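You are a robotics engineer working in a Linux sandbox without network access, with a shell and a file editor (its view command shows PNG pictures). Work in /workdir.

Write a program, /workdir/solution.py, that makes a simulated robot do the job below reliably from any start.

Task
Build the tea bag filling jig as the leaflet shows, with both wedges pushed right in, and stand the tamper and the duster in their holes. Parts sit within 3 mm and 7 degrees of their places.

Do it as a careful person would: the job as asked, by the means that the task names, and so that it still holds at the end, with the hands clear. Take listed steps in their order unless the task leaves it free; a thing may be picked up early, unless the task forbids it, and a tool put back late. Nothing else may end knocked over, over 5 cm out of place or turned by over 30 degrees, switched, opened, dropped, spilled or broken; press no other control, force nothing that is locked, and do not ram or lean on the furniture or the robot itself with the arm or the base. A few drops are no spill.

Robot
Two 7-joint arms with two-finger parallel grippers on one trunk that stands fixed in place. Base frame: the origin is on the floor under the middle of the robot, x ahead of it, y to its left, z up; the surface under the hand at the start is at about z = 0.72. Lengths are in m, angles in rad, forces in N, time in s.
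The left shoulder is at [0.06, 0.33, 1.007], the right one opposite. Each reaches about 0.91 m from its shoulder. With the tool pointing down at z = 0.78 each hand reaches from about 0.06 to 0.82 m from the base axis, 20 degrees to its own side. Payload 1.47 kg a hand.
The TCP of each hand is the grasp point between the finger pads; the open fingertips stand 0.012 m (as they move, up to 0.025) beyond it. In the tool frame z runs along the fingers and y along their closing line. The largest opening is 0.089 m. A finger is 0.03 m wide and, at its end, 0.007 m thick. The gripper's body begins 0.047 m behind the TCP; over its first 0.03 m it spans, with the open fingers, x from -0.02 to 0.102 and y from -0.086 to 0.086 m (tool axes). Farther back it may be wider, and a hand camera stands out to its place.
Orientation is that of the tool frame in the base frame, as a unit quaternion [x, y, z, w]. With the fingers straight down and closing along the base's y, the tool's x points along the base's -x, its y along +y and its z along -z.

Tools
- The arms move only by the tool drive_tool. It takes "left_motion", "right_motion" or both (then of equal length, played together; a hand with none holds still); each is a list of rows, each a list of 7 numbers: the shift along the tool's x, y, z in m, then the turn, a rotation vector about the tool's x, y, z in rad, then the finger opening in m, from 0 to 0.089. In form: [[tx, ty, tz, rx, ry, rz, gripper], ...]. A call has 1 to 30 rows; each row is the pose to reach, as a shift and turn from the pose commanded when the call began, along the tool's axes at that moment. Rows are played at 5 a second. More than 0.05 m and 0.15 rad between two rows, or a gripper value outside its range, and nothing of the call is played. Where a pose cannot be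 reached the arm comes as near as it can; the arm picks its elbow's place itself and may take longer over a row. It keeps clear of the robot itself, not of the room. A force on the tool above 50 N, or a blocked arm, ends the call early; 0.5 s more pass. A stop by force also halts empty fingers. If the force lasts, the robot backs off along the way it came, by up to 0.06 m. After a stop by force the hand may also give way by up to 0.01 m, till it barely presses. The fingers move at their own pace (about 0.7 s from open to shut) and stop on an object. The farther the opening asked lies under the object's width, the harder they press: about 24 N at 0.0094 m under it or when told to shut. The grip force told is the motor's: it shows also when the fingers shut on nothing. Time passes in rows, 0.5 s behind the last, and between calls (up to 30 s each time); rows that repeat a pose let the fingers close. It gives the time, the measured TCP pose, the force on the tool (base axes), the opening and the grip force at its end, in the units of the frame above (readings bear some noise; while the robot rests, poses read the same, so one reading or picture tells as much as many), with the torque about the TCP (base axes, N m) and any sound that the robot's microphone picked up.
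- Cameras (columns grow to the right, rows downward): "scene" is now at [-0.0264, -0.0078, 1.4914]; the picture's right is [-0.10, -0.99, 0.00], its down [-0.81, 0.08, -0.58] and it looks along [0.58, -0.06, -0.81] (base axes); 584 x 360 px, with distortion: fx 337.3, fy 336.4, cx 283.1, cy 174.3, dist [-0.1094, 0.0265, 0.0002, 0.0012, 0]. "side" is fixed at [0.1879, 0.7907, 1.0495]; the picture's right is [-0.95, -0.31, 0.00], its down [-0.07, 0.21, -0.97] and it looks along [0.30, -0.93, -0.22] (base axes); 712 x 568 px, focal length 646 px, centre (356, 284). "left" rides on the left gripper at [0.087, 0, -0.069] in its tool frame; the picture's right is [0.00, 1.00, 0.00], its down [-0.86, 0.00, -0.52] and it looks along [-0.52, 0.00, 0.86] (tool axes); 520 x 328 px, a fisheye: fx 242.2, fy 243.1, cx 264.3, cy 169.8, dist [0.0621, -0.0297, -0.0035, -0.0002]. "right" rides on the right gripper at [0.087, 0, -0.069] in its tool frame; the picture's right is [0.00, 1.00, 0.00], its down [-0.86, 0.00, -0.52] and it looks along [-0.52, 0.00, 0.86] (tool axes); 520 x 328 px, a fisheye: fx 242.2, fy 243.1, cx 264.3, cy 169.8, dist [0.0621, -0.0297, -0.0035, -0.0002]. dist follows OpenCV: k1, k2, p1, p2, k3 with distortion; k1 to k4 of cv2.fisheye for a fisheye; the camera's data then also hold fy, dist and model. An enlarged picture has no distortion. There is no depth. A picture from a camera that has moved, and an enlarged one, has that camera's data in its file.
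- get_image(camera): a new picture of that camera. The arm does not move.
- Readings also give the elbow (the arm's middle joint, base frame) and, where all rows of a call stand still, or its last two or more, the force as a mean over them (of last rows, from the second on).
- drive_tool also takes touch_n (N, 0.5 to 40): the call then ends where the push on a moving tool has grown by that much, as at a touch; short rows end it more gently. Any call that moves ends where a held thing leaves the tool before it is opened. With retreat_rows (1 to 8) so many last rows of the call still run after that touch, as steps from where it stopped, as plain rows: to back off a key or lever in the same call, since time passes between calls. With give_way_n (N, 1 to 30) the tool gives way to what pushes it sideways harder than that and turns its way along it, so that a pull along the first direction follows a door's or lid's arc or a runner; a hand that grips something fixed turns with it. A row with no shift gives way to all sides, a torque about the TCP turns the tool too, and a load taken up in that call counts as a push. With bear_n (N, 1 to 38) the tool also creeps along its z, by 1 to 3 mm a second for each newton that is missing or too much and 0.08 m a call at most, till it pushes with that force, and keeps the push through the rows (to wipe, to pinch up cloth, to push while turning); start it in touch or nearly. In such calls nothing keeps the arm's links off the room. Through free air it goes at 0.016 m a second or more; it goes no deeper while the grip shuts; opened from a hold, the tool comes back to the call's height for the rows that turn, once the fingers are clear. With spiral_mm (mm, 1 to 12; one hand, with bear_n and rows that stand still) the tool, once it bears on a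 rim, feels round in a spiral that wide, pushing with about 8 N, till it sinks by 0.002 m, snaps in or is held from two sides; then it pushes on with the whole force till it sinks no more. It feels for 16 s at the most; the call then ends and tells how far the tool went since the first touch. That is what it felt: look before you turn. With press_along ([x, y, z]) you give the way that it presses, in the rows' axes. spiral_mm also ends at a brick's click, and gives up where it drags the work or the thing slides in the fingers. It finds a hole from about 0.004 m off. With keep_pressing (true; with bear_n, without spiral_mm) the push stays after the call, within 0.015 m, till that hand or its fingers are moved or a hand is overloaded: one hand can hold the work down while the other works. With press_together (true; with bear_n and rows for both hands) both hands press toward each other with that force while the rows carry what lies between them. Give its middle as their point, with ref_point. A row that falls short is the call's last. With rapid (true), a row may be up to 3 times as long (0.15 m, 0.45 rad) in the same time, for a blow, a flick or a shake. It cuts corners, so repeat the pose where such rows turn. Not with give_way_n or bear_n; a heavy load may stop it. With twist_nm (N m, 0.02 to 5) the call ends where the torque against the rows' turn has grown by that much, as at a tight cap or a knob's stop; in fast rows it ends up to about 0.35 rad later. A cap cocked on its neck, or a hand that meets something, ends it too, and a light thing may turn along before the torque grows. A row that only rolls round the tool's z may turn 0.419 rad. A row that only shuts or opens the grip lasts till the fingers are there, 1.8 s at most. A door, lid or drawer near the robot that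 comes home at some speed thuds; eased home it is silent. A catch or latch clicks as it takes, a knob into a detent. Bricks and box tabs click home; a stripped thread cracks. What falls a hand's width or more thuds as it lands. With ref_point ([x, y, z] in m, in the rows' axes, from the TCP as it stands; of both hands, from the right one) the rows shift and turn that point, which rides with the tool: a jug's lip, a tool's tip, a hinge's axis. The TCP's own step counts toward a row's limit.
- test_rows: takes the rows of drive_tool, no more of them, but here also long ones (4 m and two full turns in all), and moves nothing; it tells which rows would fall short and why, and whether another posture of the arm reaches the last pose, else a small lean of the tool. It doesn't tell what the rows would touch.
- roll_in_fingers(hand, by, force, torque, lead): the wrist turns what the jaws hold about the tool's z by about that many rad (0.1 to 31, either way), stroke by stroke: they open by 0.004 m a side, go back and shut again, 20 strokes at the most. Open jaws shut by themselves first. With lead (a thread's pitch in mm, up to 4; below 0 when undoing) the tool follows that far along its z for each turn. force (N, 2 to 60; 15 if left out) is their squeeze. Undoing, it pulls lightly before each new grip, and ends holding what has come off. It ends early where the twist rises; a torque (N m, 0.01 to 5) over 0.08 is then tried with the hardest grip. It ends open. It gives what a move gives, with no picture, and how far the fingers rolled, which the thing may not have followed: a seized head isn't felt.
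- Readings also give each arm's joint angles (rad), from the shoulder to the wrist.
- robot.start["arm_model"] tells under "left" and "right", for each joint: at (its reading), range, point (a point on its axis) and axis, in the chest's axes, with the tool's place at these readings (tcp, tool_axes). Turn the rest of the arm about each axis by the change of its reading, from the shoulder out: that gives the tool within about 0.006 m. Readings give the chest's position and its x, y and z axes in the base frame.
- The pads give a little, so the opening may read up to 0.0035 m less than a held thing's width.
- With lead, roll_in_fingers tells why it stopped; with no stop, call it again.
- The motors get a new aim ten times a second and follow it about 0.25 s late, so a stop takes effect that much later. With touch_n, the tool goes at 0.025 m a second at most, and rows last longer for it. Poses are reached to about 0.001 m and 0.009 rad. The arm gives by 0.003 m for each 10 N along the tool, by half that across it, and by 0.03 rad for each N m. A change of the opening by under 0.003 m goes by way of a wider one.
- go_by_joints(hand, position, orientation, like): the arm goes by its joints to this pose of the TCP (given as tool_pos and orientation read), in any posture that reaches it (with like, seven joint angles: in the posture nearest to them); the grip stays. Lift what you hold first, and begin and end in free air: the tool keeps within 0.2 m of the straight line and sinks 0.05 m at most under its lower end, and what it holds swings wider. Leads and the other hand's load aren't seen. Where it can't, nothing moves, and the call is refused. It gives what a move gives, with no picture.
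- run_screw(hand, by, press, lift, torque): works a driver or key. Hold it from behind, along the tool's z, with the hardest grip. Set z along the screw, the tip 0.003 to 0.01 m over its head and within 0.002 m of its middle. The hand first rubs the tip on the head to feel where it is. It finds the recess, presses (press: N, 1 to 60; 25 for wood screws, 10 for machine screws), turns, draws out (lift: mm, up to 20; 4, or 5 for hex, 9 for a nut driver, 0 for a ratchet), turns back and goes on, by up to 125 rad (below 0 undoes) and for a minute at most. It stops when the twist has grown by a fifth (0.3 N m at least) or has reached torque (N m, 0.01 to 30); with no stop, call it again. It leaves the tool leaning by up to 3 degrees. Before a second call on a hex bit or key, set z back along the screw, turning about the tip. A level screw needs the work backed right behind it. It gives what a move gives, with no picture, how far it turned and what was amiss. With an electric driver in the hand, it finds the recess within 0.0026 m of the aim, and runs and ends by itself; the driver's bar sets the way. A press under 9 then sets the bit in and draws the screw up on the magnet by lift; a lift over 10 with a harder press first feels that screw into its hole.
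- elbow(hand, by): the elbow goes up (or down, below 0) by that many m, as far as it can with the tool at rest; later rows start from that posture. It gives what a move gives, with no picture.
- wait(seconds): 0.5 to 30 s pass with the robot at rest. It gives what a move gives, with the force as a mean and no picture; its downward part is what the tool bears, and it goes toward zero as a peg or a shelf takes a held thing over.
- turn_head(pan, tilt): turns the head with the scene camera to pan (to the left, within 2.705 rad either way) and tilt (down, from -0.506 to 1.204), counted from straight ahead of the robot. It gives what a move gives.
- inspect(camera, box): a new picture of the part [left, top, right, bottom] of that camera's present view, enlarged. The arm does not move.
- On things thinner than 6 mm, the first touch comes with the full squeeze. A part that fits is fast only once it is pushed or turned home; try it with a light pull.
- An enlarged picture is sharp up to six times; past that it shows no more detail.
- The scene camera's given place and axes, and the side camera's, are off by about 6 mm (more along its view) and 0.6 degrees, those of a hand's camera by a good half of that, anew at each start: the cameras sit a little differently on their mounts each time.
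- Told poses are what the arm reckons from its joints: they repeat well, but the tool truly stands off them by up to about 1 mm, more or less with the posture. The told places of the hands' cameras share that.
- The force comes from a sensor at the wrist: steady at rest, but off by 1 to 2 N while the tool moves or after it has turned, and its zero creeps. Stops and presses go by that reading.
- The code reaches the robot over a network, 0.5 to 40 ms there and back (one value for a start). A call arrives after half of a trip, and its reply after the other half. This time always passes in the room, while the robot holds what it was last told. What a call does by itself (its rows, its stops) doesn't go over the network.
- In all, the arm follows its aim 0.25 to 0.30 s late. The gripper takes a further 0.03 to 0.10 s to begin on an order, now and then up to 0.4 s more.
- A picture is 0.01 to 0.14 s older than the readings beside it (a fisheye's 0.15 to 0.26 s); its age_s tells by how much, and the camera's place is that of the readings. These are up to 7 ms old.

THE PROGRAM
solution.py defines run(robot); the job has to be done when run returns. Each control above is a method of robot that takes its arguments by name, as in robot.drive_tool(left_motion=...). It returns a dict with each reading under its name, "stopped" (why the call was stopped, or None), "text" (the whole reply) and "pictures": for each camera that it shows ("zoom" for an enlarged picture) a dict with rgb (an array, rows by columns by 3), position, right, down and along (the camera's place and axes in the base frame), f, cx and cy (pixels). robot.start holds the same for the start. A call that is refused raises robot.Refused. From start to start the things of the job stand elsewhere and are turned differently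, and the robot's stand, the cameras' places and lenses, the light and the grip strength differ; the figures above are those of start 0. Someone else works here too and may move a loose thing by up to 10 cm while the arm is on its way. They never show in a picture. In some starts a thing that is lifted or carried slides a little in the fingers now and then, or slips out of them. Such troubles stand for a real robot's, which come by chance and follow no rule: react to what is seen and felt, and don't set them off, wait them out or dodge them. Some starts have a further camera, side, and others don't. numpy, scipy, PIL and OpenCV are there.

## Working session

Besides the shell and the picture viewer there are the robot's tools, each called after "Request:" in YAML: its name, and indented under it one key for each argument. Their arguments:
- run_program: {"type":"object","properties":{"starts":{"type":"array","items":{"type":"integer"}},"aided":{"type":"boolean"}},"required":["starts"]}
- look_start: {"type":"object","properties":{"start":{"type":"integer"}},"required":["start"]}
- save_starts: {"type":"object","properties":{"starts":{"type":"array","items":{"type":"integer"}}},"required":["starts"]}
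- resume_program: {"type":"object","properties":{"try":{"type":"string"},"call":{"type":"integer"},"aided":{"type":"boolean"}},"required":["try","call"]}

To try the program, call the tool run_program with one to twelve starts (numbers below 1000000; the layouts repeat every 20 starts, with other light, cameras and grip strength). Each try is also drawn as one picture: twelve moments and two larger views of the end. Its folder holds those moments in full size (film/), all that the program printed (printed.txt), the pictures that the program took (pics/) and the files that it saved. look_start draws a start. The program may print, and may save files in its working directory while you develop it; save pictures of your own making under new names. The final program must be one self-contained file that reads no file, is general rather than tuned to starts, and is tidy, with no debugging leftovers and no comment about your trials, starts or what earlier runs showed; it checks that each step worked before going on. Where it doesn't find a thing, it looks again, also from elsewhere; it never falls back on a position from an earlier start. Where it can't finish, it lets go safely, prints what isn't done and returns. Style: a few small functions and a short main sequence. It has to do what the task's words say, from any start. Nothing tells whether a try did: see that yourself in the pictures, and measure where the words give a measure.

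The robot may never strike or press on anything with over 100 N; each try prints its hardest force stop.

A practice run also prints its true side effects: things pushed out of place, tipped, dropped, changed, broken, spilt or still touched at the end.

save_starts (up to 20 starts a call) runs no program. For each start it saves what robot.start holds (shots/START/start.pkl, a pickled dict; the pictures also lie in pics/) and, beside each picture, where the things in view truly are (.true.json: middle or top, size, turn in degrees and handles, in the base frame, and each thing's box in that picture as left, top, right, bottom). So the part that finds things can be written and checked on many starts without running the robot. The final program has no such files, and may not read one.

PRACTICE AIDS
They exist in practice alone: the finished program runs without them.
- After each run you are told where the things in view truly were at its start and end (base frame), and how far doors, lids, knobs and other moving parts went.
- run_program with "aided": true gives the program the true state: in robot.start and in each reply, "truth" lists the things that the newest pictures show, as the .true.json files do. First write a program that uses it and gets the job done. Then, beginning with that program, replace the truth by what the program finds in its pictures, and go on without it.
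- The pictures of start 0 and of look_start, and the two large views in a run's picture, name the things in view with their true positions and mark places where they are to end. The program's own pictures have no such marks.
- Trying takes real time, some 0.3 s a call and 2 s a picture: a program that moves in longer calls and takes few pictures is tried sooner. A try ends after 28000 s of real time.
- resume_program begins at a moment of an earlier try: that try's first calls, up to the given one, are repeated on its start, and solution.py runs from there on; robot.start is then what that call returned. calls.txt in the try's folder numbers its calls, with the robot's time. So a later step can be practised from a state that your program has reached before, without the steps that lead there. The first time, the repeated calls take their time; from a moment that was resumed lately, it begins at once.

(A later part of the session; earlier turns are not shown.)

```bash
cd /workdir; wc -l src/*.py dev/*.py; cat dev/build.sh; cat src/a_shapes.py
```

```text
  233 src/a_shapes.py
  188 src/b_vision.py
   64 src/c_arm.py
  181 src/d_plan.py
   71 src/e_hand.py
  126 src/f_bench.py
   88 src/g_survey.py
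   68 src/h_find.py
  145 src/i_work.py
    7 dev/L.py
   93 dev/dbg.py
   46 dev/geo.py
   27 dev/m1.py
    9 dev/m2.py
   24 dev/m3.py
   16 dev/m4.py
   15 dev/mkdata.py
   11 dev/mont.py
   62 dev/mv.py
   14 dev/t1.py
   11 dev/t10.py
   17 dev/t11.py
   12 dev/t12.py
    6 dev/t2.py
   23 dev/t3.py
   24 dev/t4.py
    7 dev/t5.py
    5 dev/t5b.py
   14 dev/t6.py
    5 dev/t7.py
   14 dev/t8.py
    7 dev/t9.py
    7 dev/x_run.py
    5 dev/x_survey.py
    6 dev/x_tmp.py
 1651 total
#!/bin/bash
cd /workdir; cat src/*.py > solution.py
for f in "$@"; do cat dev/$f.py >> solution.py; done
python -c "import ast;ast.parse(open('solution.py').read())"; wc -l solution.py
"""Build the tea bag filling jig.

The parts are found by matching their shapes to enlarged pictures.  Each is gripped where the hand
has room both at the part and at its seat, lined up with the seat in one picture of the hand's own
camera, set in by touch, and looked at again before the next one is fetched.
"""
import time
from dataclasses import dataclass
from functools import cached_property, lru_cache
from itertools import product

import cv2
import numpy as np
from scipy.optimize import least_squares
from scipy.spatial import ConvexHull
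from scipy.spatial.transform import Rotation

MM = 0.001
DEG = np.pi / 180
X, Y, Z = np.eye(3)


class Trouble(Exception):
    """A step did not work."""


# ---------------------------------------------------------------- poses (4 x 4 matrices)

def frame(shift=(0, 0, 0), turn=(0, 0, 0)):
    pose = np.eye(4)
    pose[:3, :3], pose[:3, 3] = Rotation.from_rotvec(turn).as_matrix(), shift
    return pose


def inverse(pose):
    return np.linalg.inv(pose)


def carry(pose, points):
    """Points moved by a pose, or by each of a list of poses."""
    if pose.ndim == 3:
        return points @ pose[:, :3, :3].transpose(0, 2, 1) + pose[:, None, :3, 3]
    return points @ pose[:3, :3].T + pose[:3, 3]


def shifted(pose, shift):
    return frame(shift) @ pose


def turn_of(pose):
    return Rotation.from_matrix(pose[..., :3, :3]).as_rotvec()


def unit(vectors):
    return vectors / (np.linalg.norm(vectors, axis=-1, keepdims=True) + 1e-12)


# ---------------------------------------------------------------- shapes (sizes in mm)

def oblong(length, width, z, x=0, y=0, radius=0):
    """Corners of a level rectangle, rounded by the radius."""
    angles = np.linspace(0, np.pi / 2, 4 if radius else 1)
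    return np.array([[x + sx * (length / 2 - radius) + radius * np.cos(a + k * np.pi / 2),
                      y + sy * (width / 2 - radius) + radius * np.sin(a + k * np.pi / 2), z]
                     for k, (sx, sy) in enumerate([(1, 1), (-1, 1), (-1, -1), (1, -1)]) for a in angles])


def oval(length, width, z, x=0, y=0):
    a = np.arange(32) * np.pi / 16
    return np.c_[x + 0.5015 * length * np.cos(a), y + 0.5015 * width * np.sin(a), np.full(32, z)]


def block(xs, ys, zs):
    return np.array([[x, y, z] for x in xs for y in ys for z in zs], float)


def lathed(*profile):
    return np.vstack([oval(diameter, diameter, z) for diameter, z in profile])


def eased(length, width, height, radius, ease, x=0):
    """A box with rounded corners whose top and bottom edges are eased."""
    levels = [(0, ease), (0.3 * ease, 0.3 * ease), (ease, 0)]
    levels += [(height - z, inset) for z, inset in levels]
    return np.vstack([oblong(length - 2 * i, width - 2 * i, z, x, 0, max(radius - i, 0.01)) for z, i in levels])


class Shape:
    """Convex pieces, with points along their edges and along marks (rims of holes) on their faces."""

    def __init__(self, pieces, marks=(), step=2.0):
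        self.pieces, self.marks = pieces, marks
        hulls = [ConvexHull(piece * MM) for piece in pieces]
        self.solids = [np.unique(hull.equations.round(7), axis=0) for hull in hulls]
        self.facets = np.vstack([hull.points[hull.simplices] for hull in hulls])
        self.corners = np.vstack([hull.points[hull.vertices] for hull in hulls])
        rows = []
        for hull, solid in zip(hulls, self.solids):
            edges = self.sample(self.hull_edges(hull), step * MM)
            others = [other for other in self.solids if other is not solid]
            rows.append(edges[np.all([outside(o, edges[:, :3]) > 5e-5 for o in others] + [edges[:, 12] > 0], axis=0)])
        for rim, normal in marks:
            rows.append(self.sample([(a, b, normal, normal) for a, b in zip(rim * MM, np.roll(rim * MM, 1, 0))],
                                    step * MM))
        rows = np.vstack(rows)
        self.points, self.tangents, self.left, self.right = np.split(rows[:, :12], 4, axis=1)
        self.lengths = rows[:, 12]
        bend = np.sum(self.left * self.right, axis=1)
        self.sharp = (bend < 0.4) | (bend > 0.99999)
        self.skin = np.vstack([self.corners, self.points])
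        self.skin = self.skin[np.unique((self.skin / (1.5 * step * MM)).round(), axis=0, return_index=True)[1]]
        self.low, self.high = self.corners.min(0), self.corners.max(0)
        self.middle, self.radius = (self.low + self.high) / 2, np.linalg.norm(self.high - self.low) / 2

    @staticmethod
    def hull_edges(hull):
        normals = hull.equations[:, :3]
        return [(*hull.points[np.delete(hull.simplices[i], k)], normals[i], normals[j])
                for i, around in enumerate(hull.neighbors) for k, j in enumerate(around)
                if j > i and normals[i] @ normals[j] < 0.9999]

    @staticmethod
    def sample(edges, step):
        rows = []
        for a, b, left, right in edges:
            length = np.linalg.norm(b - a)
            count = max(1, round(length / step))
            rows += [[*(a + (b - a) * (k + 0.5) / count), *((b - a) / length), *left, *right, length / count]
                     for k in range(count) if length > 0.2 * MM]
        return np.array(rows)

    def shown(self, eyes, index=slice(None)):
        """Which edge points form an outline or a crease for each eye (given in the shape's frame)."""
        left, right = (eyes @ side[index].T > np.sum(self.points[index] * side[index], axis=1)
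                       for side in (self.left, self.right))
        return (left != right) | (left & self.sharp[index])

    def hides(self, points, eye, share=1.0):
        """For which points the shape lies within this share of the way to the eye."""
        hidden = np.zeros(len(points), bool)
        rays = eye - points
        for solid in self.solids:
            start, slope = points @ solid[:, :3].T + solid[:, 3] + 0.1 * MM, rays @ solid[:, :3].T + 1e-12
            enter = np.where(slope < 0, -start / slope, 0).max(axis=1)
            leave = np.where(slope > 0, -start / slope, 1).min(axis=1)
            hidden |= np.maximum(enter, 0) < np.minimum(leave, share)
        return hidden

    def gaps(self, points, limit):
        """How far each point lies from the shape, up to the limit; below 0 inside it."""
        gaps, margin = np.full(points.shape[:-1], float(limit)), max(limit, 0)
        near = np.all((points > self.low - margin) & (points < self.high + margin), axis=-1)
        if near.any():
            gaps[near] = np.minimum(limit, np.min([outside(solid, points[near]) for solid in self.solids], axis=0))
        return gaps

    @cached_property
    def dots(self):
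        """Points about a centimetre apart all over the surface."""
        shares = np.array([(i, j, 16 - i - j) for i in range(17) for j in range(17 - i)]) / 16
        dots = np.vstack([self.corners, *(shares @ self.facets)])
        return dots[np.unique((dots / 0.012).round(), axis=0, return_index=True)[1]]


def joined(bodies, origin):
    """Several shapes, each with its pose, as one shape in the origin's frame."""
    pieces, marks = [], []
    for shape, pose in bodies:
        into = inverse(origin) @ pose
        pieces += [carry(into, piece * MM) / MM for piece in shape.pieces]
        marks += [(carry(into, rim * MM) / MM, into[:3, :3] @ normal) for rim, normal in shape.marks]
    return Shape(pieces, marks, step=2)


def outside(solid, points):
    return (points @ solid[:, :3].T + solid[:, 3]).max(axis=1)


ROW_X, TOOL_X = 20, -35                      # rows of seats across the base, from its middle
POCKETS_Y, POSTS_Y, TOOLS_Y = (-93, -31, 31, 93), (-140, 140), {"tamper": 50, "duster": -50}
BASE_TOP, FLOOR, SHOULDER, BAR_THICK, COLLAR = 24, 8, 95, 12, 43

SHAPES = {
    "base": Shape([block((-55, 55), (-162, 162), (0, BASE_TOP))],
                  [(oblong(35.4, 51.4, BASE_TOP, ROW_X, y), Z) for y in POCKETS_Y]
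                  + [(oblong(41.2, 15.2, BASE_TOP, ROW_X, y), Z) for y in POSTS_Y]
                  + [(oval(d, d, BASE_TOP, TOOL_X, y), Z) for d, y in zip((15.6, 19.6), TOOLS_Y.values())], step=3),
    "holder": Shape([eased(50, 34, 50, 4, 1), np.vstack([oval(41.2, 26.5, z) for z in (40, 74)])],
                    [(oval(39.6, 24.9, 74), Z)]),
    "upright": Shape([block((-7, 7), (-20, 20), (0, SHOULDER)),
                      np.vstack([block((-7, 7), (-13, 13), (SHOULDER, 125)), block((-7, 7), (-11, 11), (127,))])],
                     [(oblong(10.4, 11.6, side * 7, 112.2)[:, ::-1], side * X) for side in (-1, 1)]),
    "bar": Shape([block((-175, 175), (-27, 27), (0, BAR_THICK))],
                 [(rim, side * Z) for z, side in ((BAR_THICK, 1), (0, -1)) for rim in
                  [oval(17.6, 17.6, z, y) for y in POCKETS_Y] + [oblong(15.2, 27.2, z, y) for y in POSTS_Y]], step=3),
    "wedge": Shape([eased(18, 18, 18, 1, 1, 10.5),
                    np.vstack([block((-12.5, 2), (-5, 5), (0, 9.5)), block((-19.5,), (-3, 3), (0, 6))])], step=1),
    "funnel": Shape([lathed((13, 0), (16, 2), (16, COLLAR)), lathed((26, COLLAR), (26, 45)),
                     lathed((26, 45), (52, 63), (52, 75))], [(oval(49, 49, 75), Z)]),
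    "tamper": Shape([lathed((11, 0), (14, 2), (14, 70)), lathed((14, 70), (22, 76), (22, 90), (14, 95))]),
    "funnel rack": Shape([block((-62.5, 62.5), (-62.5, 62.5), (0, 30))],
                         [(oval(17.2, 17.2, 30, x, y), Z) for x in (-42, 42) for y in (-42, 42)], step=3),
    "tool rack": Shape([block((-29, 29), (-108, 108), (0, 24))],
                       [(oblong(41.2, 15.2, 24, 0, y), Z) for y in (85, 30)]
                       + [(oval(d, d, 24, 0, y), Z) for d, y in ((15.6, -25), (19.6, -80))], step=3),
    "duster": Shape([lathed((15, 0), (18, 2), (18, 58), (17.4, 70)), lathed((16, 70), (21, 91), (14, 97))],
                    [(oval(18, 18, 58)[k:k + 2], unit(oval(18, 18, 0)[k])) for k in range(31)]),
}


def fingertip(gap):
    """How far the fingertips stand beyond the TCP at this opening."""
    return np.interp(gap, np.array([0, 15, 30, 40, 55, 70, 89]) * MM, np.array([24.3, 25, 25, 24, 21.7, 18.3, 12]) * MM)


@lru_cache(None)
def hand_shape(gap_mm):
    """The gripper with its camera and the wrist behind it, in the tool frame."""
    half, tip = gap_mm / 2, fingertip(gap_mm * MM) / MM
    knuckle_y, knuckle_z = (np.interp(gap_mm, [0, 30, 55, 89], v) for v in ([52, 66, 76, 87], [-40, -47, -55, -70]))
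    finger = [block((-16, 16), (half, half + 6.6), (tip - 41, tip)),
              block((-9, 9), (half + 6, half + 13.3), (tip - 41, tip - 9)),
              np.vstack([block((-14, 14), (half + 2, half + 16), (tip - 41,)),
                         block((-14, 14), (half / 2 + 5, half + 22), (tip - 68,))]),
              np.vstack([block((-8, 8), (half + 16,), (tip - 42,)), block((-8, 8), (45,), (knuckle_z - 26,)),
                         block((-8, 8), (knuckle_y,), (knuckle_z - 4, knuckle_z + 4))])]
    body = [np.vstack([block((-22, 22), (-51, 51), (-47,)), block((-36, 36), (-52, 52), (-125,)),
                       oval(80, 90, -160)]),
            lathed((84, -160), (84, -215)), block((-59, -30), (-20, 20), (-120, -81)),
            np.vstack([block((x,), (-14, 14), (z,)) for x, z in ((73, -77), (95, -65), (107, -87), (85, -99))]),
            np.vstack([block((30,), (-6, 6), (-130, -116)), block((82,), (-6, 6), (-97, -83))])]
    return Shape(finger + [piece * (1, -1, 1) for piece in finger] + body, step=3)
```

```bash
cd /workdir; cat src/b_vision.py; cat src/i_work.py
```

```text
# ---------------------------------------------------------------- matching shapes to pictures

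class View:
    """An enlarged (undistorted) picture, its camera's pose, and a mask of where the robot is not in the way."""

    def __init__(self, picture, mount):
        self.told = np.eye(4)
        self.told[:3] = np.column_stack([picture[key] for key in ("right", "down", "along", "position")])
        self.told[:3, :3] = Rotation.from_matrix(self.told[:3, :3]).as_matrix()
        self.pose = self.told @ mount
        self.f, self.centre = picture["f"], np.array([picture["cx"], picture["cy"]]) - 0.5
        self.rgb = picture["rgb"].astype(np.float32)
        self.smooth = cv2.GaussianBlur(self.rgb, (0, 0), 0.8)
        self.size = np.array(self.rgb.shape[1::-1])
        tints = np.log((self.smooth[::4, ::4, 0] + 6) / (self.smooth[::4, ::4, 2] + 6))
        self.cast = np.clip(np.percentile(tints, 30), -0.25, 0.25)
        self.free, self.fields = np.ones(self.size[::-1], bool), {}

    def mask(self, hands, balls):
        """Leave out what the hands' shapes and the balls round the arms' links hide."""
        cells = np.stack(np.meshgrid(*(np.arange(2, n, 4) for n in self.size)), axis=-1)
        rays = unit(np.c_[cells.reshape(-1, 2) - self.centre, np.full(cells.size // 2, self.f)]) @ self.told[:3, :3].T
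        eye = self.told[:3, 3]
        along = np.maximum(rays @ (balls - eye).T, 0)
        hidden = np.any(np.sum((balls - eye) ** 2, axis=1) - along ** 2 < LINK_RADIUS ** 2, axis=1)
        for shape, pose in hands:
            hidden |= shape.hides(carry(inverse(pose), eye + 1.5 * rays), carry(inverse(pose), eye), 0.99)
        hidden = cv2.dilate(hidden.reshape(cells.shape[:2]).astype(np.uint8), np.ones((3, 3)))
        self.free = cv2.resize(hidden, self.size.tolist(), interpolation=cv2.INTER_NEAREST) == 0
        return self

    def project(self, points):
        local = (points - self.pose[:3, 3]) @ self.pose[:3, :3]
        return self.f * local[..., :2] / np.maximum(local[..., 2:], 0.01) + self.centre

    def inside(self, pixels, border=3):
        kept = np.clip(pixels, border, self.size - 1 - border)
        return np.all(kept == pixels, axis=-1) & self.free[kept[..., 1].astype(int), kept[..., 0].astype(int)]

    def scale(self, point):
        """Pixels per metre at the point."""
        return self.f / max((point - self.pose[:3, 3]) @ self.pose[:3, 2], 0.05)

    def field(self, blur):
        """The direction of the picture's edges as a doubled angle, about 1 long on a clear edge."""
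        if blur not in self.fields:
            image = cv2.GaussianBlur(np.sqrt(self.rgb), (0, 0), max(0.9, 0.6 * blur))
            gx, gy = (cv2.Sobel(image, cv2.CV_32F, *order, scale=1 / 8) for order in ((1, 0), (0, 1)))
            xx, yy, xy = (cv2.GaussianBlur(a.sum(axis=2), (0, 0), 0.7 * blur) for a in (gx * gx, gy * gy, gx * gy))
            faint = (0.13 / max(1.0, 0.6 * blur)) ** 2
            self.fields[blur] = np.dstack([xx - yy, 2 * xy]) / (xx + yy + faint)[..., None]
        return self.fields[blur]

    def visible(self, shape, pose, blockers=()):
        """Indices of the shape's edge points that this view shows."""
        eye = carry(inverse(pose), self.pose[:3, 3])
        index = np.flatnonzero(shape.shown(eye))
        index = index[self.inside(self.project(carry(pose, shape.points[index])))]
        for other, place in [(shape, pose), *blockers]:
            into = inverse(place) @ pose
            index = index[~other.hides(carry(into, shape.points[index]), carry(into, eye))]
        return index

    def trace(self, points, tangents):
        """Pixels of edge points, the edges' normals there, and how far they are foreshortened."""
        pixels = self.project(points)
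        along = self.project(points + tangents * MM) - pixels
        return pixels, unit(along[..., ::-1] * (1, -1)), np.linalg.norm(along, axis=-1)


def lookup(image, pixels):
    flat = pixels.reshape(-1, 2).astype(np.float32)
    grid = np.resize(flat, (len(flat) // 1000 + 1, 1000, 2))
    values = cv2.remap(image, grid, None, cv2.INTER_LINEAR, borderMode=cv2.BORDER_REPLICATE)
    return values.reshape(grid.shape[0] * 1000, -1)[:len(flat)].reshape(*pixels.shape[:-1], -1)


def agreement(view, points, tangents, blur):
    """How well the picture's edges run along the given ones, and the weight of each point."""
    pixels, normals, stretch = view.trace(points, tangents)
    field = lookup(view.field(blur), pixels)
    nx, ny = normals[..., 0], normals[..., 1]
    return field[..., 0] * (nx * nx - ny * ny) + field[..., 1] * 2 * nx * ny, stretch * view.inside(pixels)


def scores(shape, poses, views, slack, thin=1):
    """For many poses at once: how well the shape's edges match the views, within about the slack."""
    total, seen = np.zeros(len(poses)), np.zeros(len(poses))
    middles = carry(poses, shape.middle[None])[:, 0]
    chosen = np.arange(0, len(shape.points), thin * max(1, int(slack / MM / 1.5)))
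    for view in views:
        pixels, scale = view.project(middles), view.scale(middles.mean(axis=0))
        near = np.flatnonzero(np.all(np.abs(pixels - view.size / 2) < view.size / 2 + shape.radius * scale / 2, axis=1))
        for batch in np.array_split(near, len(near) // 1000 + 1) if len(near) else ():
            turns, places = poses[batch, :3, :3], poses[batch, :3, 3]
            which, index = np.nonzero(shape.shown(np.einsum("nij,ni->nj", turns, view.pose[:3, 3] - places), chosen))
            points, tangents = (np.einsum("nij,nj->ni", turns[which], a[chosen[index]])
                                for a in (shape.points, shape.tangents))
            match, weight = agreement(view, points + places[which], tangents, max(1, round(0.6 * slack * scale)))
            weight = weight * shape.lengths[chosen[index]]
            count, inside, length, fitting = (np.bincount(which, w, len(batch)) + 1e-12
                                              for w in (None, weight > 0, weight, weight * match))
            total[batch] += inside / count * fitting / length * (inside > 0.5)
            seen[batch] += inside / count
    return total / np.maximum(seen, 0.8)


def shortlist(shape, poses, views, slack):
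    """The more promising poses, with their scores."""
    if len(poses) > 1500:
        poses = poses[np.argsort(-scores(shape, poses, views, slack, thin=5))[:1500]]
    return poses, scores(shape, poses, views, slack) if len(poses) else np.zeros(0)


def warmth(views, points):
    """How much redder than blue the points look in each view, against the view's palest parts; nan if unseen."""
    found = []
    for view in views:
        pixels = view.project(points)
        colour = lookup(view.smooth, pixels) + 6
        found.append(np.where(view.inside(pixels), np.log(colour[..., 0] / colour[..., 2]) - view.cast, np.nan))
    return np.array(found)


def edge_offsets(view, pixels, normals, reach):
    """How far along each normal the nearest clear edge lies (pixels), and how clear it is."""
    steps = np.arange(-np.ceil(2 * reach) - 3, np.ceil(2 * reach) + 4) / 2
    line = pixels[:, None] + steps[:, None] * normals[:, None]
    along = (normals[:, ::-1] * (1, -1))[:, None]
    profile = sum(lookup(view.smooth, line + k * along) for k in (-1.2, 0, 1.2)) / 3
    slope = np.linalg.norm(profile[:, 2:] - profile[:, :-2], axis=2) / np.sqrt(profile[:, 1:-1].mean(axis=2) + 10)
    before, middle, after = slope[:, :-2], slope[:, 1:-1], slope[:, 2:]
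    clear = np.where((middle >= before) & (middle > after), middle ** 2 / (middle ** 2 + 0.5 ** 2), 0)
    best = np.argmax(clear * middle ** 0.3 * np.exp(-(steps[2:-2] / reach) ** 2), axis=1)
    before, middle, after, clear = (a[np.arange(len(best)), best] for a in (before, middle, after, clear))
    fraction = np.clip((before - after) / (2 * np.minimum(before - 2 * middle + after, -1e-9)), -0.5, 0.5)
    return steps[2:-2][best] + fraction / 2, clear


@dataclass
class Match:
    pose: np.ndarray
    quality: float          # share of the visible edges that the pictures bear out
    seen: float             # share of the outline that is in view


def fit(shape, guess, views, spread, blockers=(), reach=3 * MM, axes=None, prior=None):
    """Draw a pose onto the edges of the views.

    spread gives how far the shape may lie from the prior (the guess, if there is none): three shifts
    and three turns, along and about the given axes (by default the base frame's, at the shape's origin).
    """
    prior = guess if prior is None else prior
    axes = frame(prior[:3, 3]) if axes is None else axes
    local = inverse(axes) @ prior

    def posed(change):
        return axes @ frame(change[:3], change[3:]) @ local

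    first = inverse(axes) @ guess @ inverse(local)
    change, stiffness = np.r_[first[:3, 3], turn_of(first)], np.diag(1 / np.square(spread))
    for round_, width in enumerate(reach * np.array([1, 0.8, 0.6, 0.45, 0.3, 0.2, 0.12, 0.1, 0.1])):
        pose, nudged = posed(change), [posed(change + 1e-5 * e) for e in np.eye(6)]
        if round_ % 4 == 0:
            indices = [view.visible(shape, pose, blockers) for view in views]
        normal, pull, found, length = stiffness.copy(), -stiffness @ change, 0.0, 1e-9
        for view, index in zip(views, indices):
            if len(index) < 5:
                continue
            points = carry(pose, shape.points[index])
            pixels, normals, stretch = view.trace(points, shape.tangents[index] @ pose[:3, :3].T)
            window = max(1.5, width * view.scale(points.mean(axis=0)))
            offsets, clear = edge_offsets(view, pixels, normals, window)
            slopes = np.column_stack([np.sum((view.project(carry(p, shape.points[index])) - pixels) * normals, axis=1)
                                      for p in nudged]) / 1e-5
            span = stretch * shape.lengths[index] / MM
            weight = span * clear / (1 + (2.5 * offsets / window) ** 2) ** 2 / 8
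            normal += slopes.T * weight @ slopes
            pull += slopes.T @ (weight * offsets)
            found += np.sum(span * np.minimum(1, 2 * clear) * (np.abs(offsets) < 0.75 * window))
            length += span.sum()
        change = change + np.linalg.solve(normal, pull)
    pose = posed(change)
    seen = [shape.lengths[index].sum() / shape.lengths[shape.shown(carry(inverse(pose), view.pose[:3, 3]))].sum()
            for view, index in zip(views, indices)]
    return Match(pose, found / length, max(seen))



# ---------------------------------------------------------------- picking a part up and setting it in

ORDER = ("holder", "upright", "bar", "wedge", "funnel", "tamper", "duster")
DEPTHS = {"bar": 32 * MM, "wedge": 21 * MM, "funnel": COLLAR * MM}      # how far a part goes in, if not 16 mm


@dataclass
class Plan:
    cost: float
    hand: Hand
    thing: Thing
    grip: Grip
    up: Stance
    down: Stance


def site(bench, hand, thing, pose, fetching):
    sizes = (0.08, (16 * MM, 9 * MM), 12 * MM) if fetching else (0.05, (6 * MM,), 6 * MM)
    return Site(hand.joints, thing.kind, pose, bench.bodies(thing), bench.walls(hand), bench.jig[2, 3], *sizes)


def plan_transfer(bench, things, pose):
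    """The best way to bring one of the things to the pose."""
    plans = []
    for hand, thing in product(bench.hands, things):
        cost, *rest = best_transfer(thing.kind, site(bench, hand, thing, thing.pose, True),
                                    site(bench, hand, thing, pose, False))
        plans.append(Plan(cost, hand, thing, *rest))
    return min(plans, key=lambda plan: plan.cost)


def around(thing_kind, pose, margin):
    shape = SHAPES[thing_kind]
    return carry(pose, block(*np.c_[shape.low - margin, shape.high + margin]))


def pick(bench, plan):
    hand, thing, shape = plan.hand, plan.thing, SHAPES[plan.thing.kind]
    bench.travel(hand, shifted(plan.up.tool, Z * 0.07))
    hand.set_fingers(plan.grip.width + plan.up.slack)
    view = bench.look(hand.name, around(thing.kind, plan.up.part, 0.015))
    match = fit(shape, plan.up.part, [view], (0.005, 0.005, 0.0005, 0.005, 0.005, 0.05), bench.bodies(thing), 6 * MM)
    keep("pick", thing.kind, match.pose, [view], hand, bench)  #dev
    log("pick", thing.kind, hand.name, "moved", fmt(inverse(plan.up.part) @ match.pose), round(match.quality, 2), round(match.seen, 2))  #dev
    thing.pose = match.pose
    if match.quality < 0.6:
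        raise Trouble(f"the {thing.kind} is not where it was")
    if hand.steer(thing.pose @ plan.grip.tool, touch_n=6):
        raise Trouble(f"the fingers met something on the way to the {thing.kind}")
    hand.set_fingers(plan.grip.width - 12 * MM)
    if abs(hand.reading("finger_gap") - plan.grip.width + MM) > 4 * MM:
        raise Trouble(f"the fingers did not close on the {thing.kind}")
    hand.load, hand.grip, hand.grasp = thing, plan.grip, inverse(plan.grip.tool)


def registered(bench, camera, points, blockers):
    """A picture whose camera pose is corrected by the jig's edges in it."""
    view = bench.look(camera, points)
    spread = (2 * MM, 2 * MM, 2 * MM, 0.4 * DEG, 0.4 * DEG, 0.5 * DEG)
    match = fit(bench.anchor, bench.jig, [view], spread, blockers, 4 * MM, frame(points.mean(axis=0)))
    log("  reg", camera, fmt(inverse(frame(points.mean(axis=0))) @ match.pose @ inverse(bench.jig) @ frame(points.mean(axis=0))), round(match.quality, 2), round(match.seen, 2), round(view.f))  #dev
    if match.quality > 0.5:
        view.pose = bench.jig @ inverse(match.pose) @ view.pose
    return view


def close_views(bench, hand, thing, pose, seat):
    """Registered views of a thing at its seat, from the hand and from the head."""
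    hand.rest()
    points = np.vstack([around(thing.kind, pose, 0.005), around(thing.kind, seat, 0.025)])
    blockers = [t.body for t in bench.things if t is not thing and t not in bench.wood] + [(SHAPES[thing.kind], pose)]
    return [registered(bench, camera, points, blockers) for camera in (hand.name, "scene")]


def sight_load(bench, hand, seat):
    """Measure where the part in the hand is, against the jig."""
    thing, guess = hand.load, hand.load_pose
    views = close_views(bench, hand, thing, guess, seat)
    spread = (2 * MM, 1.5 * MM, 1.5 * MM, 0.7 * DEG, 3 * DEG, 0.7 * DEG)
    match = fit(SHAPES[thing.kind], guess, views, spread, bench.bodies(), 3 * MM, hand.pose)
    keep("held", thing.kind, match.pose, views, hand, bench)  #dev
    log("  held", fmt(inverse(hand.pose) @ match.pose @ inverse(guess) @ hand.pose), "vs seat", fmt(inverse(seat) @ match.pose), round(match.quality, 2), round(match.seen, 2))  #dev
    for v in views: log("     single", fmt(inverse(seat) @ fit(SHAPES[thing.kind], guess, [v], spread, bench.bodies(), 3 * MM, hand.pose).pose))  #dev
    if match.quality < 0.5:
        raise Trouble(f"the {thing.kind} is not seen in the hand")
    hand.grasp = inverse(hand.pose) @ match.pose


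def insert(bench, hand, seat):
    kind = hand.load.kind
    way, depth = -seat[:3, 0] if kind == "wedge" else -Z, DEPTHS.get(kind, 16 * MM)

    def tool(short, above=0.0):
        return shifted(seat, -way * short + Z * above) @ inverse(hand.grasp)

    bench.travel(hand, tool(depth + 3 * MM, 0.02))
    for attempt in range(4):
        for above in (0.007, 0) if attempt == 0 else (0,):
            sight_load(bench, hand, seat)
            hand.steer(tool(depth + 3 * MM, above + 0.7 * MM * (kind == "wedge")), speed=0.04)
            log("  at", fmt(inverse(seat) @ hand.load_pose))  #dev
        lift = 0.7 * MM * (kind == "wedge")
        hand.steer(tool(depth + 0.5 * MM, lift), tool(-3 * MM, lift), speed=0.02, touch_n=6)
        short = (seat - hand.load_pose)[:3, 3] @ way
        log("  in", fmt(inverse(seat) @ hand.load_pose), "short", round(short * 1000, 1))  #dev
        if short < 2 * MM:
            return
        hand.steer(tool(depth + 6 * MM), speed=0.04)
    raise Trouble(f"the {kind} does not go in")


def release(bench, hand, slack):
    thing = hand.load
    thing.pose = hand.load_pose
    hand.set_fingers(hand.grip.width + slack)
    hand.load = None
    hand.rise(0.05)


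def confirm(bench, hand, thing, seat):
    views = close_views(bench, hand, thing, seat, seat)
    spread = (1.5 * MM, 1.5 * MM, 2 * MM, 1 * DEG, 1 * DEG, 2 * DEG)
    match = fit(SHAPES[thing.kind], seat, views, spread, bench.bodies(thing), 3 * MM)
    keep("seated", thing.kind, match.pose, views, hand, bench)  #dev
    log("  seated", fmt(inverse(seat) @ match.pose), round(match.quality, 2), round(match.seen, 2))  #dev
    thing.pose, thing.seated = match.pose, True
    if thing.kind in ("upright", "bar"):
        bench.wood.append(thing)
        bench.anchor = joined([t.body for t in bench.wood], bench.jig)


def assemble(bench, kinds=ORDER):
    bench.wood, bench.anchor = bench.of_kind("base", True), SHAPES["base"]
    for kind in kinds:
        for seat in seats(kind):
            plan = plan_transfer(bench, bench.of_kind(kind), bench.jig @ seat)
            log("PLAN", kind, fmt(seat), plan.hand.name, round(plan.cost, 2))  #dev
            if not np.isfinite(plan.cost):
                raise Trouble(f"no way to bring a {kind} to its seat")
            pick(bench, plan)
            insert(bench, plan.hand, plan.down.part)
            release(bench, plan.hand, plan.down.slack)
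            confirm(bench, plan.hand, plan.thing, plan.down.part)
```

```bash
cd /workdir; cat src/c_arm.py src/d_plan.py src/e_hand.py
```

```text
# ---------------------------------------------------------------- the arms' joints

LINK_RADIUS = 0.05


class Joints:
    """Kinematics of one arm, for many postures at once; solutions leave the third joint as it is."""

    def __init__(self, model, chest):
        self.points, self.axes = np.array(model["point"]) + chest, unit(np.array(model["axis"]))
        self.zero, self.limits = np.array(model["at"]), np.array(model["range"])
        self.tool = np.eye(4)
        self.tool[:3] = np.column_stack([*model["tool_axes"], np.array(model["tcp"]) + chest])
        self.side = np.sign(self.points[0, 1])

    def forward(self, angles):
        """Tool poses, and the points and directions of the joints' axes."""
        pose, points, axes = np.tile(np.eye(4), (len(angles), 1, 1)), [], []
        for point, axis, turn in zip(self.points, self.axes, (angles - self.zero).T):
            points.append(pose[:, :3, :3] @ point + pose[:, :3, 3])
            axes.append(pose[:, :3, :3] @ axis)
            step = np.tile(np.eye(4), (len(angles), 1, 1))
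            step[:, :3, :3] = Rotation.from_rotvec(turn[:, None] * axis).as_matrix()
            step[:, :3, 3] = point - step[:, :3, :3] @ point
            pose = pose @ step
        return pose @ self.tool, np.stack(points, 1), np.stack(axes, 1)

    def seeds(self, poses):
        """Rough angles for the poses, with the elbow upright."""
        angles = np.tile([0, 0, 0, 1.6, 0, 1.4, 0.0], (len(poses), 1))
        out = poses[:, :3, 3] - 0.2 * poses[:, :3, 2] - self.points[0]
        angles[:, 0] = -self.side * np.arctan2(out[:, 1], out[:, 0])
        now, _, axes = self.forward(angles)
        angles[:, 6] = np.arctan2(np.sum(np.cross(now[:, :3, 1], poses[:, :3, 1]) * axes[:, 6], axis=1),
                                  np.sum(now[:, :3, 1] * poses[:, :3, 1], axis=1))
        return angles

    def solve(self, poses, seed=None):
        """Joint angles for the poses, and how awkward each is (infinite where it is out of reach)."""
        angles, free = self.seeds(poses) if seed is None else np.tile(seed, (len(poses), 1)), [0, 1, 3, 4, 5, 6]
        for _ in range(22):
            now, points, axes = self.forward(angles)
            error = np.c_[poses[:, :3, 3] - now[:, :3, 3], 0.3 * turn_of(poses @ inverse(now))]
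            slopes = np.concatenate([np.cross(axes, now[:, None, :3, 3] - points), 0.3 * axes], axis=2)[:, free]
            step = np.linalg.solve(slopes @ slopes.transpose(0, 2, 1) + 2e-4 * np.eye(6), slopes @ error[..., None])
            angles[:, free] += step[..., 0] * np.minimum(1, 0.35 / (np.abs(step).max(axis=1) + 1e-9))
        angles[:, 6] = (angles[:, 6] + np.pi) % (2 * np.pi) - np.pi
        room = np.minimum(angles - self.limits[:, 0], self.limits[:, 1] - angles)
        slack = np.c_[room[:, 6] - 0.15, room[:, 3] - 0.1, angles[:, 3] - 0.75, angles[:, 5] - 0.2,
                      1.9 - np.abs(angles[:, 4])]
        reached = (np.linalg.norm(error, axis=1) < 2 * MM) & (slack.min(axis=1) > 0)
        return angles, np.where(reached, np.sum(np.maximum(0, 1 - slack / 0.4) ** 2, axis=1), np.inf)

    def balls(self, angles):
        """Centres of balls of radius LINK_RADIUS that cover the links."""
        _, points, axes = self.forward(angles)
        shoulder, elbow, wrist, flange = (points[:, k] for k in (1, 3, 4, 6))
        bend = wrist + axes[:, 4] * np.sum((elbow - wrist) * axes[:, 4], axis=1, keepdims=True)
        centres = [a + (b - a) * t for a, b in ((shoulder, elbow), (bend, wrist)) for t in np.linspace(0.1, 1, 6)]
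        above = axes[:, 6] * np.sum((wrist - flange) * axes[:, 6], axis=1, keepdims=True)
        centres += [elbow + 0.085 * self.side * axes[:, 3], bend + 0.04 * self.side * axes[:, 3],
                    wrist - 0.05 * self.side * axes[:, 5], flange + 0.6 * above, flange + 1.1 * above]
        return np.stack(centres, 1)

# ---------------------------------------------------------------- room for the hand

@dataclass(eq=False)
class Thing:
    kind: str
    pose: np.ndarray
    seated: bool = False

    @property
    def body(self):
        return SHAPES[self.kind], self.pose

    @property
    def middle(self):
        return carry(self.pose, SHAPES[self.kind].middle)


TABLE_Z = 0.72
TABLE_X, TABLE_Y = (-250, 85), (-460, 440)                 # the working area round the base, in mm
SURROUNDINGS = Shape([block((-900, 600), (-585, -485), (-100, 900)),                       # the wall
                      np.vstack([block((85, 270), (-455, -20), (0,)), block((232, 270), (-455, -20), (275,))]),
                      np.vstack([block((90, 270), (5, 435), (0,)), block((120, 270), (5, 435), (273,))])], step=6)
UNSURVEYED = Shape([block(TABLE_X, TABLE_Y, (0, 150))], step=20)
PARKED = {side: Shape([block((-200, 370), (side * 265, side * 530), (960, 1500))], step=20) for side in (-1, 1)}


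def clearance(shape, pose, bodies, limit):
    """The least gap between a shape and the bodies, up to the limit."""
    for other, place in bodies:
        into = inverse(place) @ pose
        middle = carry(into, shape.middle)
        if np.linalg.norm(middle - np.clip(middle, other.low, other.high)) < shape.radius + limit:
            limit = other.gaps(carry(into, shape.skin), limit).min()
            limit = shape.gaps(carry(inverse(into), other.skin), limit).min()
    return limit


def least_gaps(points, bodies, limit):
    """For each set of points, the least gap to the bodies, up to the limit."""
    low, high = points.reshape(-1, 3).min(axis=0), points.reshape(-1, 3).max(axis=0)
    gaps = np.full(len(points), limit)
    for shape, pose in bodies:
        middle = carry(pose, shape.middle)
        if np.linalg.norm(middle - np.clip(middle, low, high)) < shape.radius + limit:
            gaps = np.minimum(gaps, shape.gaps(carry(inverse(pose), points), limit).min(axis=1))
    return gaps


def link_room(joints, angles, walls):
    """For each posture, the least gap between the arm's links and the walls."""
    return least_gaps(joints.balls(angles), walls, 0.05 + LINK_RADIUS) - LINK_RADIUS


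def lowest(shape, pose):
    return carry(pose, shape.corners)[:, 2].min()


@dataclass(eq=False)
class Grip:
    tool: np.ndarray        # the tool's pose in the part's frame
    width: float
    cost: float

    def hand(self, slack):
        return hand_shape(round(min(self.width + slack, 0.089) / MM))


# For each part: the closing axis, the width, the point between the pads, how far the fingertips go
# past that point (all in mm), and a cost that ranks the grips.
HOLDS = {
    "holder": [(Y, 34, (0, 0, 38), 11, 0), (Y, 34, (0, 0, 43), 7, 0.4), (X, 50, (0, 0, 38), 11, 0.3),
               (X, 50, (0, 0, 43), 7, 0.7)],
    "upright": [(X, 14, (0, 0, 104), 14, 0), (X, 14, (0, 0, 116), 10, 0.4), (Y, 26, (0, 0, 113), 12, 0.2),
                (Y, 40, (0, 0, 86), 10, 0.3)],
    "bar": [(Y, 54, (x, 0, 6), 4, abs(x) / 25) for x in (0, -15, 15, -30, 30, -45, 45)],
    "wedge": [(side * Y, 18, (x, 0, 9), 6.5, cost) for side in (-1, 1) for x, cost in ((20, 0), (11, 2))],
    "funnel": [(Y, 52, (0, 0, 69), 12, 0)],
    "tamper": [(Y, 22, (0, 0, 83), 12, 0)],
    "duster": [(Y, 18, (0, 0, 56), 10, 0), (Y, 20, (0, 0, 72), 12, 0.5)],
}
SPINS = {"holder": 2, "upright": 2, "bar": 2, "wedge": 1, "funnel": 24, "tamper": 24, "duster": 24}


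@lru_cache(None)
def grips(kind):
    """All ways to hold a part: each hold with the fingers leaning about the closing axis."""
    found = []
    for across, width, point, past, cost in HOLDS[kind]:
        level = np.eye(4)
        level[:3] = np.column_stack([np.cross(across, -Z), across, -Z, np.array(point) * MM])
        for lean in np.arange(-180, 180, 10) * DEG:
            reach = past * MM - fingertip(width * MM) - (kind in ("bar", "wedge")) * 13 * MM * abs(np.sin(lean))
            grip = Grip(level @ frame(turn=Y * lean) @ frame(Z * reach), width * MM, cost)
            if clearance(grip.hand(8 * MM), grip.tool, [(SHAPES[kind], np.eye(4))], 0.01) > 3 * MM:
                found.append(grip)
    return found


def spins(kind):
    """The turns about its own axis that leave a part looking the same."""
    return np.array([frame(turn=Z * 2 * np.pi * k / SPINS[kind]) for k in range(SPINS[kind])])


@dataclass
class Stance:
    """A hand's pose at a part, with the part's matching pose and the spare opening of the fingers."""
    tool: np.ndarray
    part: np.ndarray
    slack: float
    cost: float


class Site:
    """The stances that one hand can take at one pose of a part, worked out as they are asked for."""

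    def __init__(self, joints, kind, pose, bodies, walls, table, rise, slacks, wanted):
        self.joints, self.bodies, self.walls, self.table = joints, bodies + walls, walls, table
        self.rise, self.slacks, self.wanted = rise, slacks, wanted
        self.parts, self.known = pose @ spins(kind), {}
        self.tools = np.array([self.parts @ grip.tool for grip in grips(kind)])
        lean = np.arccos(np.clip(-self.tools[..., 2, 2], -1, 1))
        tried = (lean < 66 * DEG) & (np.abs(self.tools[..., 2, 1]) < 0.3)
        self.costs, self.angles = np.full(lean.shape, np.inf), np.zeros((*lean.shape, 7))
        if tried.any():
            self.angles[tried], low = joints.solve(self.tools[tried])
            above, high = joints.solve(shifted(self.tools[tried], Z * rise))
            high[np.abs(above - self.angles[tried]).max(axis=1) > 1] = np.inf
            self.costs[tried] = 0.6 * low + 0.3 * high + (lean[tried] / (35 * DEG)) ** 2

    def best(self, index, grip):
        if index not in self.known:
            best = Stance(None, None, 0, np.inf)
            for k in np.argsort(self.costs[index]):
                for extra, slack in enumerate(self.slacks):
                    cost = self.costs[index, k] + 0.6 * extra
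                    if cost < best.cost:
                        cost += self.crowding(grip, slack, self.tools[index, k], self.angles[index, k])
                    if cost < best.cost:
                        best = Stance(self.tools[index, k], self.parts[k], slack, cost)
            self.known[index] = best
        return self.known[index]

    def crowding(self, grip, slack, tool, angles):
        """A cost for how near the hand and the arm come to things on the way down."""
        if lowest(grip.hand(0), tool) < self.table + 1.4 * MM:
            return np.inf
        room = min(self.wanted, link_room(self.joints, angles[None], self.walls)[0] - 5 * MM)
        for rise in np.array([0, 0.2, 0.45, 1]) * self.rise:
            room = clearance(grip.hand(slack), shifted(tool, Z * rise), self.bodies, room)
            if room < 0.2 * self.wanted:
                return np.inf
        return 4 * (1 - room / self.wanted) ** 2


def best_transfer(kind, source, target):
    """The cheapest grip that suits both sites: cost, grip and the two stances."""
    best = (np.inf, None, None, None)
    floor = np.array([grip.cost for grip in grips(kind)]) + source.costs.min(axis=1) + target.costs.min(axis=1)
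    for index in np.argsort(floor):
        if floor[index] >= best[0]:
            break
        grip = grips(kind)[index]
        down = target.best(index, grip)
        up = source.best(index, grip) if np.isfinite(down.cost) else down
        if grip.cost + up.cost + down.cost < best[0]:
            best = (grip.cost + up.cost + down.cost, grip, up, down)
    return best


def seats(kind):
    """Where the parts of a kind belong, in the base's frame."""
    bar_top, across = FLOOR + SHOULDER + BAR_THICK, Z * np.pi / 2
    places = {"holder": [((ROW_X, y, FLOOR), across) for y in POCKETS_Y],
              "upright": [((ROW_X, y, FLOOR), across) for y in POSTS_Y],
              "bar": [((ROW_X, 0, FLOOR + SHOULDER), across)],
              "wedge": [((ROW_X, y + np.sign(y) * 5.5, bar_top), np.sign(y) * across) for y in POSTS_Y],
              "funnel": [((ROW_X, y, bar_top - COLLAR), 0 * Z) for y in POCKETS_Y],
              **{tool: [((TOOL_X, y, FLOOR), 0 * Z)] for tool, y in TOOLS_Y.items()}}
    return [frame(np.array(place) * MM, turn) for place, turn in places[kind]]


# ---------------------------------------------------------------- driving a hand

POINTING_DOWN = frame(turn=Y * np.pi)
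LENS = frame((0.087, 0, -0.069), Y * -0.544) @ frame(turn=Z * np.pi / 2)      # a hand's camera in its tool frame
WIDE_OPEN = 0.089


class Hand:
    """One arm with its gripper and camera.  aim is the commanded pose; grasp is the load's pose in the tool."""

    def __init__(self, robot, name, readings):
        self.robot, self.name, self.readings = robot, name, readings
        self.joints = Joints(robot.start["arm_model"][name], np.array(robot.start["chest position"]))
        self.side = int(self.joints.side)
        self.aim, self.opening = self.pose, WIDE_OPEN
        self.load = self.grasp = self.grip = None
        self.parked = False

    def reading(self, name):
        return np.array(self.readings[f"{self.name}_{name}"], float)

    @property
    def pose(self):
        return frame(self.reading("tool_pos"), Rotation.from_quat(self.reading("orientation")).as_rotvec())

    @property
    def load_pose(self):
        return self.pose @ self.grasp

    @property
    def shape(self):
        return hand_shape(int(np.clip(round(self.reading("finger_gap") / MM), 0, 89)))

    def call(self, control, aim=None, **arguments):
        """Use one of the robot's controls; tells why it stopped early, if it did."""
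        reply = getattr(self.robot, control)(**arguments)
        self.readings.update(reply)
        self.aim = self.pose if reply["stopped"] else self.aim if aim is None else aim
        return reply["stopped"]

    def move(self, *targets, speed=0.12, **options):
        """Go straight to a pose, or to several in turn."""
        steps = [np.zeros(6)]
        for target in targets:
            change = inverse(self.aim) @ target
            step = np.r_[change[:3, 3], turn_of(change)]
            count = max(np.linalg.norm((step - steps[-1])[:3]) / speed / 0.2, np.linalg.norm((step - steps[-1])[3:]) / 0.08)
            steps += list(np.linspace(steps[-1], step, 1 + int(np.clip(np.ceil(count), 1, 30 // len(targets))))[1:])
        rows = [[*step.tolist(), self.opening] for step in steps[1:]]
        return self.call("drive_tool", targets[-1], **{f"{self.name}_motion": rows}, **options)

    def rise(self, height, **options):
        return self.move(shifted(self.aim, Z * height), **options)

    def steer(self, *targets, **options):
        """Move so that the measured pose, rather than the commanded one, comes to the targets."""
        lag = inverse(self.pose) @ self.aim
        return self.move(*(target @ lag for target in targets), **options)

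    def swing(self, target, angles):
        """Go to a pose by the joints."""
        return self.call("go_by_joints", target, hand=self.name, position=target[:3, 3].tolist(), like=angles.tolist(),
                         orientation=Rotation.from_matrix(target[:3, :3]).as_quat().tolist())

    def rest(self, seconds=0.5):
        self.call("wait", seconds=seconds)

    def set_fingers(self, opening):
        self.opening = float(np.clip(opening, 0, WIDE_OPEN))
        self.call("drive_tool", **{f"{self.name}_motion": [[0, 0, 0, 0, 0, 0, self.opening]] * 3})
```

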